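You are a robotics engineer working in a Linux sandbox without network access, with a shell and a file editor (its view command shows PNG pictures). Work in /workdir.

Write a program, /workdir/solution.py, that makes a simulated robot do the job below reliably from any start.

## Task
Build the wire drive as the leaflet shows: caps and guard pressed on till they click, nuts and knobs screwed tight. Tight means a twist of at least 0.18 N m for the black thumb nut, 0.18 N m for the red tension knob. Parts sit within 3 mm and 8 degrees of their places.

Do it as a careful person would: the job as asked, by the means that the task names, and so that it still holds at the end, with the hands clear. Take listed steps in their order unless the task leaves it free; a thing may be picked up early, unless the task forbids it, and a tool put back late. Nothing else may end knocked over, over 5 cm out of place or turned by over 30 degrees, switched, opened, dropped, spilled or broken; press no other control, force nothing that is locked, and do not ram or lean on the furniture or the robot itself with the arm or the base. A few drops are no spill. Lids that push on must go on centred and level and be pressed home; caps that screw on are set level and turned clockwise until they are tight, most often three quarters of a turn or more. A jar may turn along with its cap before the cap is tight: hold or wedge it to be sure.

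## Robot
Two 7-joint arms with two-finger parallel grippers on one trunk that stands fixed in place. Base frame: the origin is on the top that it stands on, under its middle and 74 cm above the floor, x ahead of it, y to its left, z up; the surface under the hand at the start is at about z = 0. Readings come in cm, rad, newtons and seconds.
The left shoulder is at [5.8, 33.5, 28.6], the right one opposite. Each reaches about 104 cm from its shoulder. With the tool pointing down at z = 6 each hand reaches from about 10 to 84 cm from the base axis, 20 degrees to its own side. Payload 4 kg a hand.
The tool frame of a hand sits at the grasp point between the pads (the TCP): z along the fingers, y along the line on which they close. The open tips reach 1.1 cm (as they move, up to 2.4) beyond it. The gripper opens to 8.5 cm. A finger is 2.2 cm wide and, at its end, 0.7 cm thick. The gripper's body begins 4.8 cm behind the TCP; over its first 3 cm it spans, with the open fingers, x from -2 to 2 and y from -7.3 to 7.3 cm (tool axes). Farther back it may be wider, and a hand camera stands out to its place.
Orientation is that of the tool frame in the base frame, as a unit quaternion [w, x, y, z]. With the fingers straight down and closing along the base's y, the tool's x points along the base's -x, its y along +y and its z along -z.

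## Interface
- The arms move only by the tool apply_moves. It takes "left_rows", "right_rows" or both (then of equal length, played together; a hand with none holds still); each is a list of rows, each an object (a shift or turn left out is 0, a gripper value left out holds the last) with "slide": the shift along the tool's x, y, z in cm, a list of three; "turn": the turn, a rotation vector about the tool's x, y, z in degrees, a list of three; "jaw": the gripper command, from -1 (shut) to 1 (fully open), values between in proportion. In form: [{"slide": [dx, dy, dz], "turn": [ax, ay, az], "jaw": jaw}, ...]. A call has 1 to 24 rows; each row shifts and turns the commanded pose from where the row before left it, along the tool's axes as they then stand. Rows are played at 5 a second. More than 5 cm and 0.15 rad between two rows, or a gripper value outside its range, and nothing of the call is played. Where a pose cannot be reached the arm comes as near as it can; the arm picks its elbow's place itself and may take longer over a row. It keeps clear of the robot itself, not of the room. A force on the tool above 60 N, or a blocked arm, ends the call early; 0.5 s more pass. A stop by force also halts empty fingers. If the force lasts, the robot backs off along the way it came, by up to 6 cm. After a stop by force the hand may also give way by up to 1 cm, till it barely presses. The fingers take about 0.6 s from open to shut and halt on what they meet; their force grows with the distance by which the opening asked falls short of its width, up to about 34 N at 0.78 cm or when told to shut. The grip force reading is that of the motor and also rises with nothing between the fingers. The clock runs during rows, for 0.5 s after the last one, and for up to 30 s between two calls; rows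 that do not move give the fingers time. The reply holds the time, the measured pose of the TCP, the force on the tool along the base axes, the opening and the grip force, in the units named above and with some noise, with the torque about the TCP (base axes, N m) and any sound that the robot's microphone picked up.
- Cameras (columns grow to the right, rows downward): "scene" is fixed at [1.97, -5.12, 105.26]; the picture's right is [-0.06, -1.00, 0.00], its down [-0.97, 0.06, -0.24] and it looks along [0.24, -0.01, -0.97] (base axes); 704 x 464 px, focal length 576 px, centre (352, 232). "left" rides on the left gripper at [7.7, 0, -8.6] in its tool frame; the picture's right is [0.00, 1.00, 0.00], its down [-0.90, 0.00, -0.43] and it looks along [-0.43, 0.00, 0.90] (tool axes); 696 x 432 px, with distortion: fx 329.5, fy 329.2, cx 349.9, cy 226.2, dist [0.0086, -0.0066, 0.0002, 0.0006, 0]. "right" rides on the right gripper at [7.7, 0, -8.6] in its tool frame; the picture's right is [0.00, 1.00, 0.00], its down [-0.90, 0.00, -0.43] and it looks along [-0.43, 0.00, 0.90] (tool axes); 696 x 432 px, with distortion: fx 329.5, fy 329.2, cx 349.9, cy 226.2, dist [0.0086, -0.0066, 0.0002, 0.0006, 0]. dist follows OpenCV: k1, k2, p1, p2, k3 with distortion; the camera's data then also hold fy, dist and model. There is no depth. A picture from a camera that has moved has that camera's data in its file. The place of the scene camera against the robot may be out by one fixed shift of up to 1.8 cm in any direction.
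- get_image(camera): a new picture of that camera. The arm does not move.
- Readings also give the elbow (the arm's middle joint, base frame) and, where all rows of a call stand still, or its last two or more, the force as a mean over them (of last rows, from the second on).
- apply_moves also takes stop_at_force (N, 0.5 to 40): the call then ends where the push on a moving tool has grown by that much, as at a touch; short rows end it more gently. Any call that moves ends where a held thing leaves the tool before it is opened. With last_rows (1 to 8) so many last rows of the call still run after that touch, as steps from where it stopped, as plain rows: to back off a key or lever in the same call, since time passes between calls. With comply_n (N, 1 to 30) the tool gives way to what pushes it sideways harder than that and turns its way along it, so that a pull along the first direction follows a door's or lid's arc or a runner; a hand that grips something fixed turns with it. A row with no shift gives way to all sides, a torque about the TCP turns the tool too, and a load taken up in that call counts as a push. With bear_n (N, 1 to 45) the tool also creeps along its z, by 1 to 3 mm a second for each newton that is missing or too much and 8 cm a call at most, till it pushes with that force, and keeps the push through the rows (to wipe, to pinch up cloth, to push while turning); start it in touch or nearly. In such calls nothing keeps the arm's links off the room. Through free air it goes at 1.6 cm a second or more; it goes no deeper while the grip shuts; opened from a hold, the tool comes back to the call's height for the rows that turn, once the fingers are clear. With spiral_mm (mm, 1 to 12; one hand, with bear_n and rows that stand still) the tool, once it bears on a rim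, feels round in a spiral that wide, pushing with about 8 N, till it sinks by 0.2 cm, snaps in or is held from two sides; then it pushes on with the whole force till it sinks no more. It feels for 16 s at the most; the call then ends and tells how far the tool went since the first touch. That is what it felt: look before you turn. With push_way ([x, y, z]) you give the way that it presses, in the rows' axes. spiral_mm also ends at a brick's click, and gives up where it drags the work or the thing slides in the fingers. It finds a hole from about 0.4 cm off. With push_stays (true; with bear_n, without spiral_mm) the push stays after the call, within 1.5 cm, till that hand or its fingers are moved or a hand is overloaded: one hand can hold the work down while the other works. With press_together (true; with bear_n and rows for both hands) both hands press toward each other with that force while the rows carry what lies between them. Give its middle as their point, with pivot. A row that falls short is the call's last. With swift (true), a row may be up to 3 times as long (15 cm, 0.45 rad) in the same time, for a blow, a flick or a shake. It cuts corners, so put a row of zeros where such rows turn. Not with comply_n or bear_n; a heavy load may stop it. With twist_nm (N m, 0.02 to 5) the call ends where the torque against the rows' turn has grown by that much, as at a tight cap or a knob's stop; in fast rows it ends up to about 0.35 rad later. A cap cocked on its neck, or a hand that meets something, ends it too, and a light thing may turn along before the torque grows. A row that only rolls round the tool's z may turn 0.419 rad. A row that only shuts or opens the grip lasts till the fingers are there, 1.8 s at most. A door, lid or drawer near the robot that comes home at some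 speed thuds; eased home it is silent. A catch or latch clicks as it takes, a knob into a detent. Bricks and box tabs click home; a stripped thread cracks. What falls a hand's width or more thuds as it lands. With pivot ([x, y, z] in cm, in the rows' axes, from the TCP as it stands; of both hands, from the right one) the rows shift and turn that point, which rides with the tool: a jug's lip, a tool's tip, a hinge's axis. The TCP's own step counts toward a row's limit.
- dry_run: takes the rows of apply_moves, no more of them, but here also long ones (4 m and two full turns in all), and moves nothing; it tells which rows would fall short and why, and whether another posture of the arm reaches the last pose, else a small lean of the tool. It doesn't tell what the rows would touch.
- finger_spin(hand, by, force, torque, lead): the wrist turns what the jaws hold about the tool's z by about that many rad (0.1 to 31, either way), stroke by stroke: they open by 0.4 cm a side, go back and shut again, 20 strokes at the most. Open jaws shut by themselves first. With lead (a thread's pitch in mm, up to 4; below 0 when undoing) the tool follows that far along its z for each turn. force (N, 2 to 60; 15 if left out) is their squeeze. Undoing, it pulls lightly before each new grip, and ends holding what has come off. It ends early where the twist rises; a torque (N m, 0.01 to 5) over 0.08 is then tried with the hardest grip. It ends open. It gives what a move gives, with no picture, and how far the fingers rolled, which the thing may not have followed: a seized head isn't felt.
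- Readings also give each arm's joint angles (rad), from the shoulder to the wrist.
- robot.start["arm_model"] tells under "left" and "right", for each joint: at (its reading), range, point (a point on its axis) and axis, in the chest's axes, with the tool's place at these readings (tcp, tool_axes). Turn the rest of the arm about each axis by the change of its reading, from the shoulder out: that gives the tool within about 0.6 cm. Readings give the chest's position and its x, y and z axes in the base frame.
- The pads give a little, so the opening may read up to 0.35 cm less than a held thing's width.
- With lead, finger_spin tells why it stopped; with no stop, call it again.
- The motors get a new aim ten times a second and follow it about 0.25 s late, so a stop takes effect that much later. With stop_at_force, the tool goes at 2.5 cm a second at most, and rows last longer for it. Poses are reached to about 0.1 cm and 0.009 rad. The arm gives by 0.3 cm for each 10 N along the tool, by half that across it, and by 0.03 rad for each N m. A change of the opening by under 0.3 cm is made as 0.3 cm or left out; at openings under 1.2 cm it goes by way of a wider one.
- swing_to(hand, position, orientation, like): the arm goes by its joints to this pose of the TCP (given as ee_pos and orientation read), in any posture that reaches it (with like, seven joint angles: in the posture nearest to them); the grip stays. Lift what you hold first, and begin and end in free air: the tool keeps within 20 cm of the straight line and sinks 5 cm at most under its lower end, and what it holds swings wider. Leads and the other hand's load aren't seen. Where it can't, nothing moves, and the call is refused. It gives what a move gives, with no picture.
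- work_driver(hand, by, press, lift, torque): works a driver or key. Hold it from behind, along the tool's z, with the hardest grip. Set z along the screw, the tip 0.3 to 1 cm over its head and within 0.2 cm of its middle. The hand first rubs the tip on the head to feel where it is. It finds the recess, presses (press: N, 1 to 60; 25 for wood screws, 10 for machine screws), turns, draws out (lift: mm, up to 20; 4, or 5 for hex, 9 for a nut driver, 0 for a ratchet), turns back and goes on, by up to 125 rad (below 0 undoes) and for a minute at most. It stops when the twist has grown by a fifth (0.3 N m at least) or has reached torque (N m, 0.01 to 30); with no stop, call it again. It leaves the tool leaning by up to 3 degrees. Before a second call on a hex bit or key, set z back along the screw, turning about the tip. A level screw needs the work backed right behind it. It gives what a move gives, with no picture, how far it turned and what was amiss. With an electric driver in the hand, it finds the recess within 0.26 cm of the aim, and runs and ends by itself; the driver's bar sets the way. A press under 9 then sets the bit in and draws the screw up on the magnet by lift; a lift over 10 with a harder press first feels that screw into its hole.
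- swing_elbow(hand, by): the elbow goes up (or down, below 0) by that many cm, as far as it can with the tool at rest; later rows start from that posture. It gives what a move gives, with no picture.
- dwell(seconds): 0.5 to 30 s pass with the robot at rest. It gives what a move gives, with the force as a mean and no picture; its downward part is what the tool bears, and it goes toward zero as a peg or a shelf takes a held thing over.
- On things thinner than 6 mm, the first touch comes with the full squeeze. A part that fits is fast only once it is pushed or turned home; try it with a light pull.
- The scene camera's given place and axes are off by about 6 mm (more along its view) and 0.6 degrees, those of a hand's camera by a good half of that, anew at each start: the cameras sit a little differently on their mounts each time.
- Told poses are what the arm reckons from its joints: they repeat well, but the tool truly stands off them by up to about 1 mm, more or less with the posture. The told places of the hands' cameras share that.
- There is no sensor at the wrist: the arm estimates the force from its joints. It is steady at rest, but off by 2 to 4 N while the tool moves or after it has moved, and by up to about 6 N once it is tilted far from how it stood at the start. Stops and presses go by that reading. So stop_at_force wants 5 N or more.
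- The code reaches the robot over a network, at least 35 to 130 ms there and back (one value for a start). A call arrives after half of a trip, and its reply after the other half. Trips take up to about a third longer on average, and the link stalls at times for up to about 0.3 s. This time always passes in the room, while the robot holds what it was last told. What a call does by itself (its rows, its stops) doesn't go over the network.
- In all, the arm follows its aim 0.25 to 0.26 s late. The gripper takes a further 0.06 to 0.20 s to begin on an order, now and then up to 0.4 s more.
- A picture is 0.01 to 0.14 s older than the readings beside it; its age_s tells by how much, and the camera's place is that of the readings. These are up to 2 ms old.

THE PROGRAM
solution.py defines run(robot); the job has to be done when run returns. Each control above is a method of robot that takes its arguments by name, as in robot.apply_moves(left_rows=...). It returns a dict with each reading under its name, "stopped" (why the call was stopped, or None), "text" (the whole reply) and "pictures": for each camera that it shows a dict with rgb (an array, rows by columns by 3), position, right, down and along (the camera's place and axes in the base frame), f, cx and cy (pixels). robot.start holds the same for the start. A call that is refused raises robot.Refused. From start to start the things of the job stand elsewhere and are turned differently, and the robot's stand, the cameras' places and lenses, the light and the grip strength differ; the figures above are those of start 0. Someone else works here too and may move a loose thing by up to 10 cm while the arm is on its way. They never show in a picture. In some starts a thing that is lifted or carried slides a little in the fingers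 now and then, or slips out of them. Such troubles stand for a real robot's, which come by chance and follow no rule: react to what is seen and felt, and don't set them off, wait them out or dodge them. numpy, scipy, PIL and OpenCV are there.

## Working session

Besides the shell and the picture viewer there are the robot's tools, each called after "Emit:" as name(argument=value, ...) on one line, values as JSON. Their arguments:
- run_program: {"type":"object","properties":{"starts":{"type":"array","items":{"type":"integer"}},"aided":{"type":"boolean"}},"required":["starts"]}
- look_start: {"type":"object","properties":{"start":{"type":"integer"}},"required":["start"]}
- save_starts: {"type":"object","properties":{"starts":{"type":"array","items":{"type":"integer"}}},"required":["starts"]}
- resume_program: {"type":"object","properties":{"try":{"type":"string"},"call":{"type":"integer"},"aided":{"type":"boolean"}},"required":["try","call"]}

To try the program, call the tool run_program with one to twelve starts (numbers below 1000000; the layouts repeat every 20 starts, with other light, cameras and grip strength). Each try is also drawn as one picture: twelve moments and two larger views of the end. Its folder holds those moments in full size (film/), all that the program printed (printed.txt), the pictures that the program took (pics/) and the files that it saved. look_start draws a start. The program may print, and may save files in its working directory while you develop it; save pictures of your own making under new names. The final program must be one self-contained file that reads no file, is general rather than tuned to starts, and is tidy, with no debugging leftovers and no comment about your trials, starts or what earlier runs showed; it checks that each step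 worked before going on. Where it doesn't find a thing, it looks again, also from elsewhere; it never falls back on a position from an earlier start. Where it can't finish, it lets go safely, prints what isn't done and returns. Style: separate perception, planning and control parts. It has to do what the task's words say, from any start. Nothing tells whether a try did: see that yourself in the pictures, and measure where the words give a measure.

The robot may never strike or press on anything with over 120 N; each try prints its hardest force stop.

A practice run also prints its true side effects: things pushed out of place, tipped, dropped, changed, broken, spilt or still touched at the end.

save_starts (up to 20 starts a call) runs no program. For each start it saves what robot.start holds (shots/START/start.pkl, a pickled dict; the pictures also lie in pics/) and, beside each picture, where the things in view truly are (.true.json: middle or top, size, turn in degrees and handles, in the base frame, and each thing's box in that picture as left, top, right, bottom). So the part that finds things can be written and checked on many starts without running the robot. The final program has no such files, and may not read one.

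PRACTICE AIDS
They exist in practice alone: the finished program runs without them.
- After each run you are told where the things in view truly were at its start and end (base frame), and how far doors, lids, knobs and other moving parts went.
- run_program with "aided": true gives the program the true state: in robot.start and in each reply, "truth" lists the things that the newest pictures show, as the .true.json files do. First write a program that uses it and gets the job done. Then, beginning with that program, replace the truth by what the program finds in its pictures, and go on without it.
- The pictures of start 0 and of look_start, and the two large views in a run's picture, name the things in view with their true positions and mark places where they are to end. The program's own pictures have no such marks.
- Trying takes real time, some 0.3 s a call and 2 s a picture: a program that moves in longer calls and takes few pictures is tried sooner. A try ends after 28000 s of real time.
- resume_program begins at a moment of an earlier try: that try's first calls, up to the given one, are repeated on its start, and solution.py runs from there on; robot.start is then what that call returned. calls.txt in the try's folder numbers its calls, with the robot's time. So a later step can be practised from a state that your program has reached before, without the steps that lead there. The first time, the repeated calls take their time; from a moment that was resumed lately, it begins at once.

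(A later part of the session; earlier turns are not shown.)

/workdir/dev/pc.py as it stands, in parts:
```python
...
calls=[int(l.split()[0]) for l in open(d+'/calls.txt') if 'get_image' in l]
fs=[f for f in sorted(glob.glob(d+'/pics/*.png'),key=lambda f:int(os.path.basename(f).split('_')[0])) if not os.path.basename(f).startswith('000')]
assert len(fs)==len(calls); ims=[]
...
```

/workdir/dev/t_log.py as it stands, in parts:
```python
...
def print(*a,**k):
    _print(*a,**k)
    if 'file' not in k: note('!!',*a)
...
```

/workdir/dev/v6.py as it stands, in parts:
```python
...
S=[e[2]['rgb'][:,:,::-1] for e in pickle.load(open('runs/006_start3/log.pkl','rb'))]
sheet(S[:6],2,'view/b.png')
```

View /workdir/view/a.png

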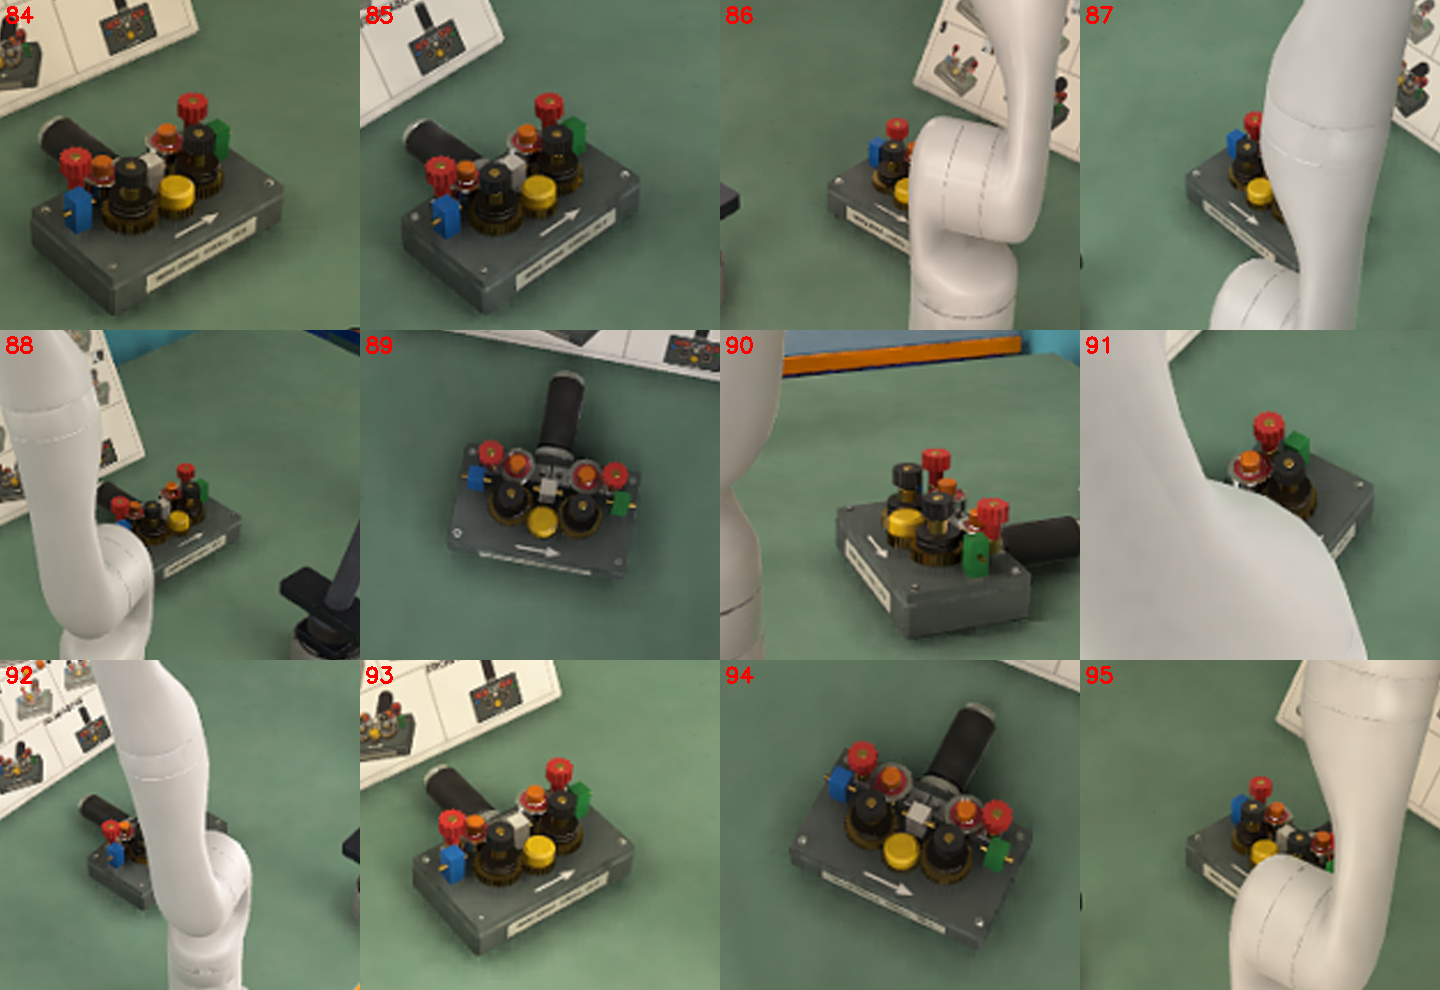

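```bash
cd /workdir && cat dev/ends.py; ls runs | tail -30; for d in runs/032_start* runs/035_start*; do echo "== $d"; cat $d/printed.txt; done
```

```text
# ends.py PREFIX : zoomed last scene moment of each run
import sys,glob,os,cv2,json,numpy as np
ims=[]
for d in sorted(glob.glob('/workdir/runs/'+sys.argv[1]+'*'),key=lambda d:int(d.split('start')[1])):
    s=cv2.imread(sorted(glob.glob(d+'/film/*.png'))[-1]); h=s.astype(float)+1
    f=sorted(glob.glob(d+'/pics/*.json'),key=lambda f:int(os.path.basename(f).split('_')[0]))[-1]; e=np.array(json.load(open(f))['position'])
    c=json.load(open(d+'/pics/000_scene.json')); w=np.array([32,e[1]+8,6])-c['position']; z=w@c['along']; k=s.shape[1]/(2*c['cx'])
    x,y=k*(c['cx']+c['f']*(w@c['right'])/z),k*(c['cy']+c['f']*(w@c['down'])/z)
    Y,X=np.mgrid[:s.shape[0],:s.shape[1]]; m=(h[...,2]>110)&(h[...,1]/h[...,2]>.75)&(h[...,0]/h[...,2]<.35)&(np.hypot(X-x,Y-y)<130)
    m=cv2.erode(np.uint8(m),np.ones((5,5)))>0
    if m.any(): y,x=np.median(np.argwhere(m),0)
    M=np.array([[2.3,0,180-2.3*x],[0,2.3,190-2.3*y]]); im=cv2.warpAffine(s,M,(360,330),flags=cv2.INTER_CUBIC)
    cv2.putText(im,d.split('start')[1],(5,22),0,.7,(0,0,255),2); ims.append(im)
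while len(ims)%4: ims.append(ims[0]*0)
cv2.imwrite('/workdir/view/a.png',np.vstack([np.hstack(ims[i:i+4]) for i in range(0,len(ims),4)]))
031_start68
031_start69
031_start70
031_start71
032_start72
032_start73
032_start74
032_start75
032_start76
032_start77
032_start78
032_start79
032_start80
032_start81
032_start82
032_start83
033_start74
034_start74
035_start84
035_start85
035_start86
035_start87
035_start88
035_start89
035_start90
035_start91
035_start92
035_start93
035_start94
035_start95
== runs/032_start72
The wire drive is built.
== runs/032_start73
blue wire guide: the part slipped out of the fingers
red tension knob: the part slipped out of the fingers
The wire drive is built.
== runs/032_start74
black thumb nut: screwing was stopped (the grip shut on nothing)
black thumb nut: the part slipped out of the fingers
The wire drive is built.
== runs/032_start75
grooved feed roll: the part slipped out of the fingers
The wire drive is built.
== runs/032_start76
The wire drive is built.
== runs/032_start77
small gear: the part slipped out of the fingers
small gear: the part slipped out of the fingers
pressure arm: the fingers did not close on the part
The wire drive is built.
== runs/032_start78
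The wire drive is built.
== runs/032_start79
large gear: the part slipped out of the fingers
grooved feed roll: the fingers did not close on the part
grooved feed roll: the part slipped out of the fingers
The wire drive is built.
== runs/032_start80
The wire drive is built.
== runs/032_start81
The wire drive is built.
== runs/032_start82
small gear: the part slipped out of the fingers
large gear: the part slipped out of the fingers
red tension knob: the part slipped out of the fingers
The wire drive is built.
== runs/032_start83
small gear: the part slipped out of the fingers
The wire drive is built.
== runs/035_start84
large gear: the part slipped out of the fingers
pressure arm: the part slipped out of the fingers
grooved feed roll: the part slipped out of the fingers
red tension knob: the part slipped out of the fingers
The wire drive is built.
== runs/035_start85
small gear: the part slipped out of the fingers
pressure arm: the part slipped out of the fingers
pressure arm: there is no way to take the part
The wire drive is built.
== runs/035_start86
The wire drive is built.
== runs/035_start87
The wire drive is built.
== runs/035_start88
black thumb nut: the part slipped out of the fingers
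The wire drive is built.
== runs/035_start89
The wire drive is built.
== runs/035_start90
black thumb nut: the fingers did not close on the part
The wire drive is built.
== runs/035_start91
blue wire guide: the part slipped out of the fingers
small gear: the part slipped out of the fingers
gear guard: the part slipped out of the fingers
The wire drive is built.
== runs/035_start92
small gear: the part slipped out of the fingers
red tension knob: the part slipped out of the fingers
red tension knob: the part slipped out of the fingers
The wire drive is built.
== runs/035_start93
The wire drive is built.
== runs/035_start94
The wire drive is built.
== runs/035_start95
pressure arm: the fingers did not close on the part
The wire drive is built.
```

```bash
cd /workdir && python3 - <<'E'
import glob,os,cv2,numpy as np
ims=[]
for s in (86,87,88,91,92,95):
    d=f'runs/035_start{s}'
    f=sorted(glob.glob(d+'/pics/*.png'),key=lambda f:int(os.path.basename(f).split('_')[0]))
    f=[x for x in f if 'scene' not in x][-1]
    im=cv2.imread(f); print(s,f,im.shape)
    im=cv2.resize(im,(696,432))
    cv2.putText(im,str(s),(5,22),0,.7,(0,0,255),2); ims.append(im)
cv2.imwrite('view/b.png',np.vstack([np.hstack(ims[i:i+2]) for i in range(0,6,2)]))
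E
cat runs/032_start*/printed.txt runs/035_start*/printed.txt | grep -c slipped; cat runs/032_start*/printed.txt runs/035_start*/printed.txt | grep -c "did not close"; ls runs/035_start86
```

```text
86 runs/035_start86/pics/421_right.png (432, 696, 3)
87 runs/035_start87/pics/409_right.png (432, 696, 3)
88 runs/035_start88/pics/465_right.png (432, 696, 3)
91 runs/035_start91/pics/465_right.png (432, 696, 3)
92 runs/035_start92/pics/503_right.png (432, 696, 3)
95 runs/035_start95/pics/426_right.png (432, 696, 3)
25
4
calls.txt
film
film.png
pics
printed.txt
solution.py
```

View /workdir/view/b.png

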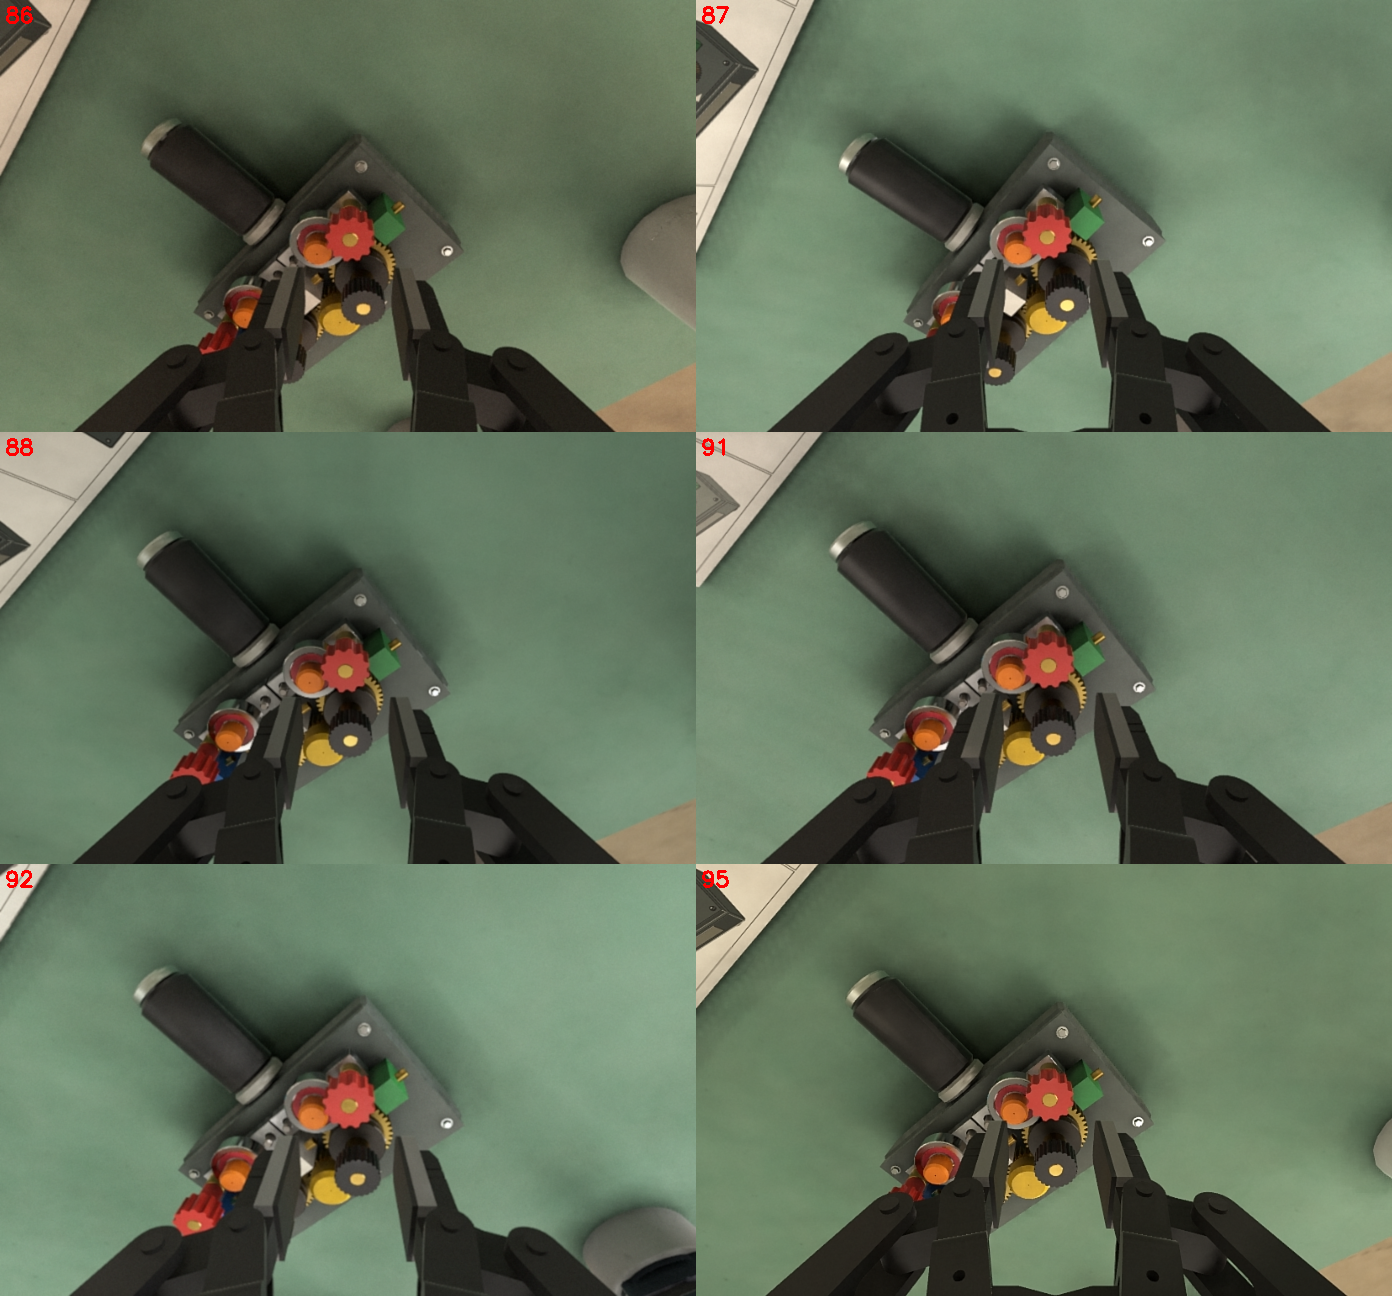

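```bash
cd /workdir && md5sum solution.py runs/032_start*/solution.py runs/035_start*/solution.py | awk '{print $1}' | sort | uniq -c; for d in runs/033_start74 runs/034_start74; do md5sum $d/solution.py; done
```

```text
     25 6051f98bc00361a66c76aed0aed0b627
ec88cdfb7df18faefbf1753a1e015fdb  runs/033_start74/solution.py
143532fbb731c6845bd5c6c82d8835cb  runs/034_start74/solution.py
```

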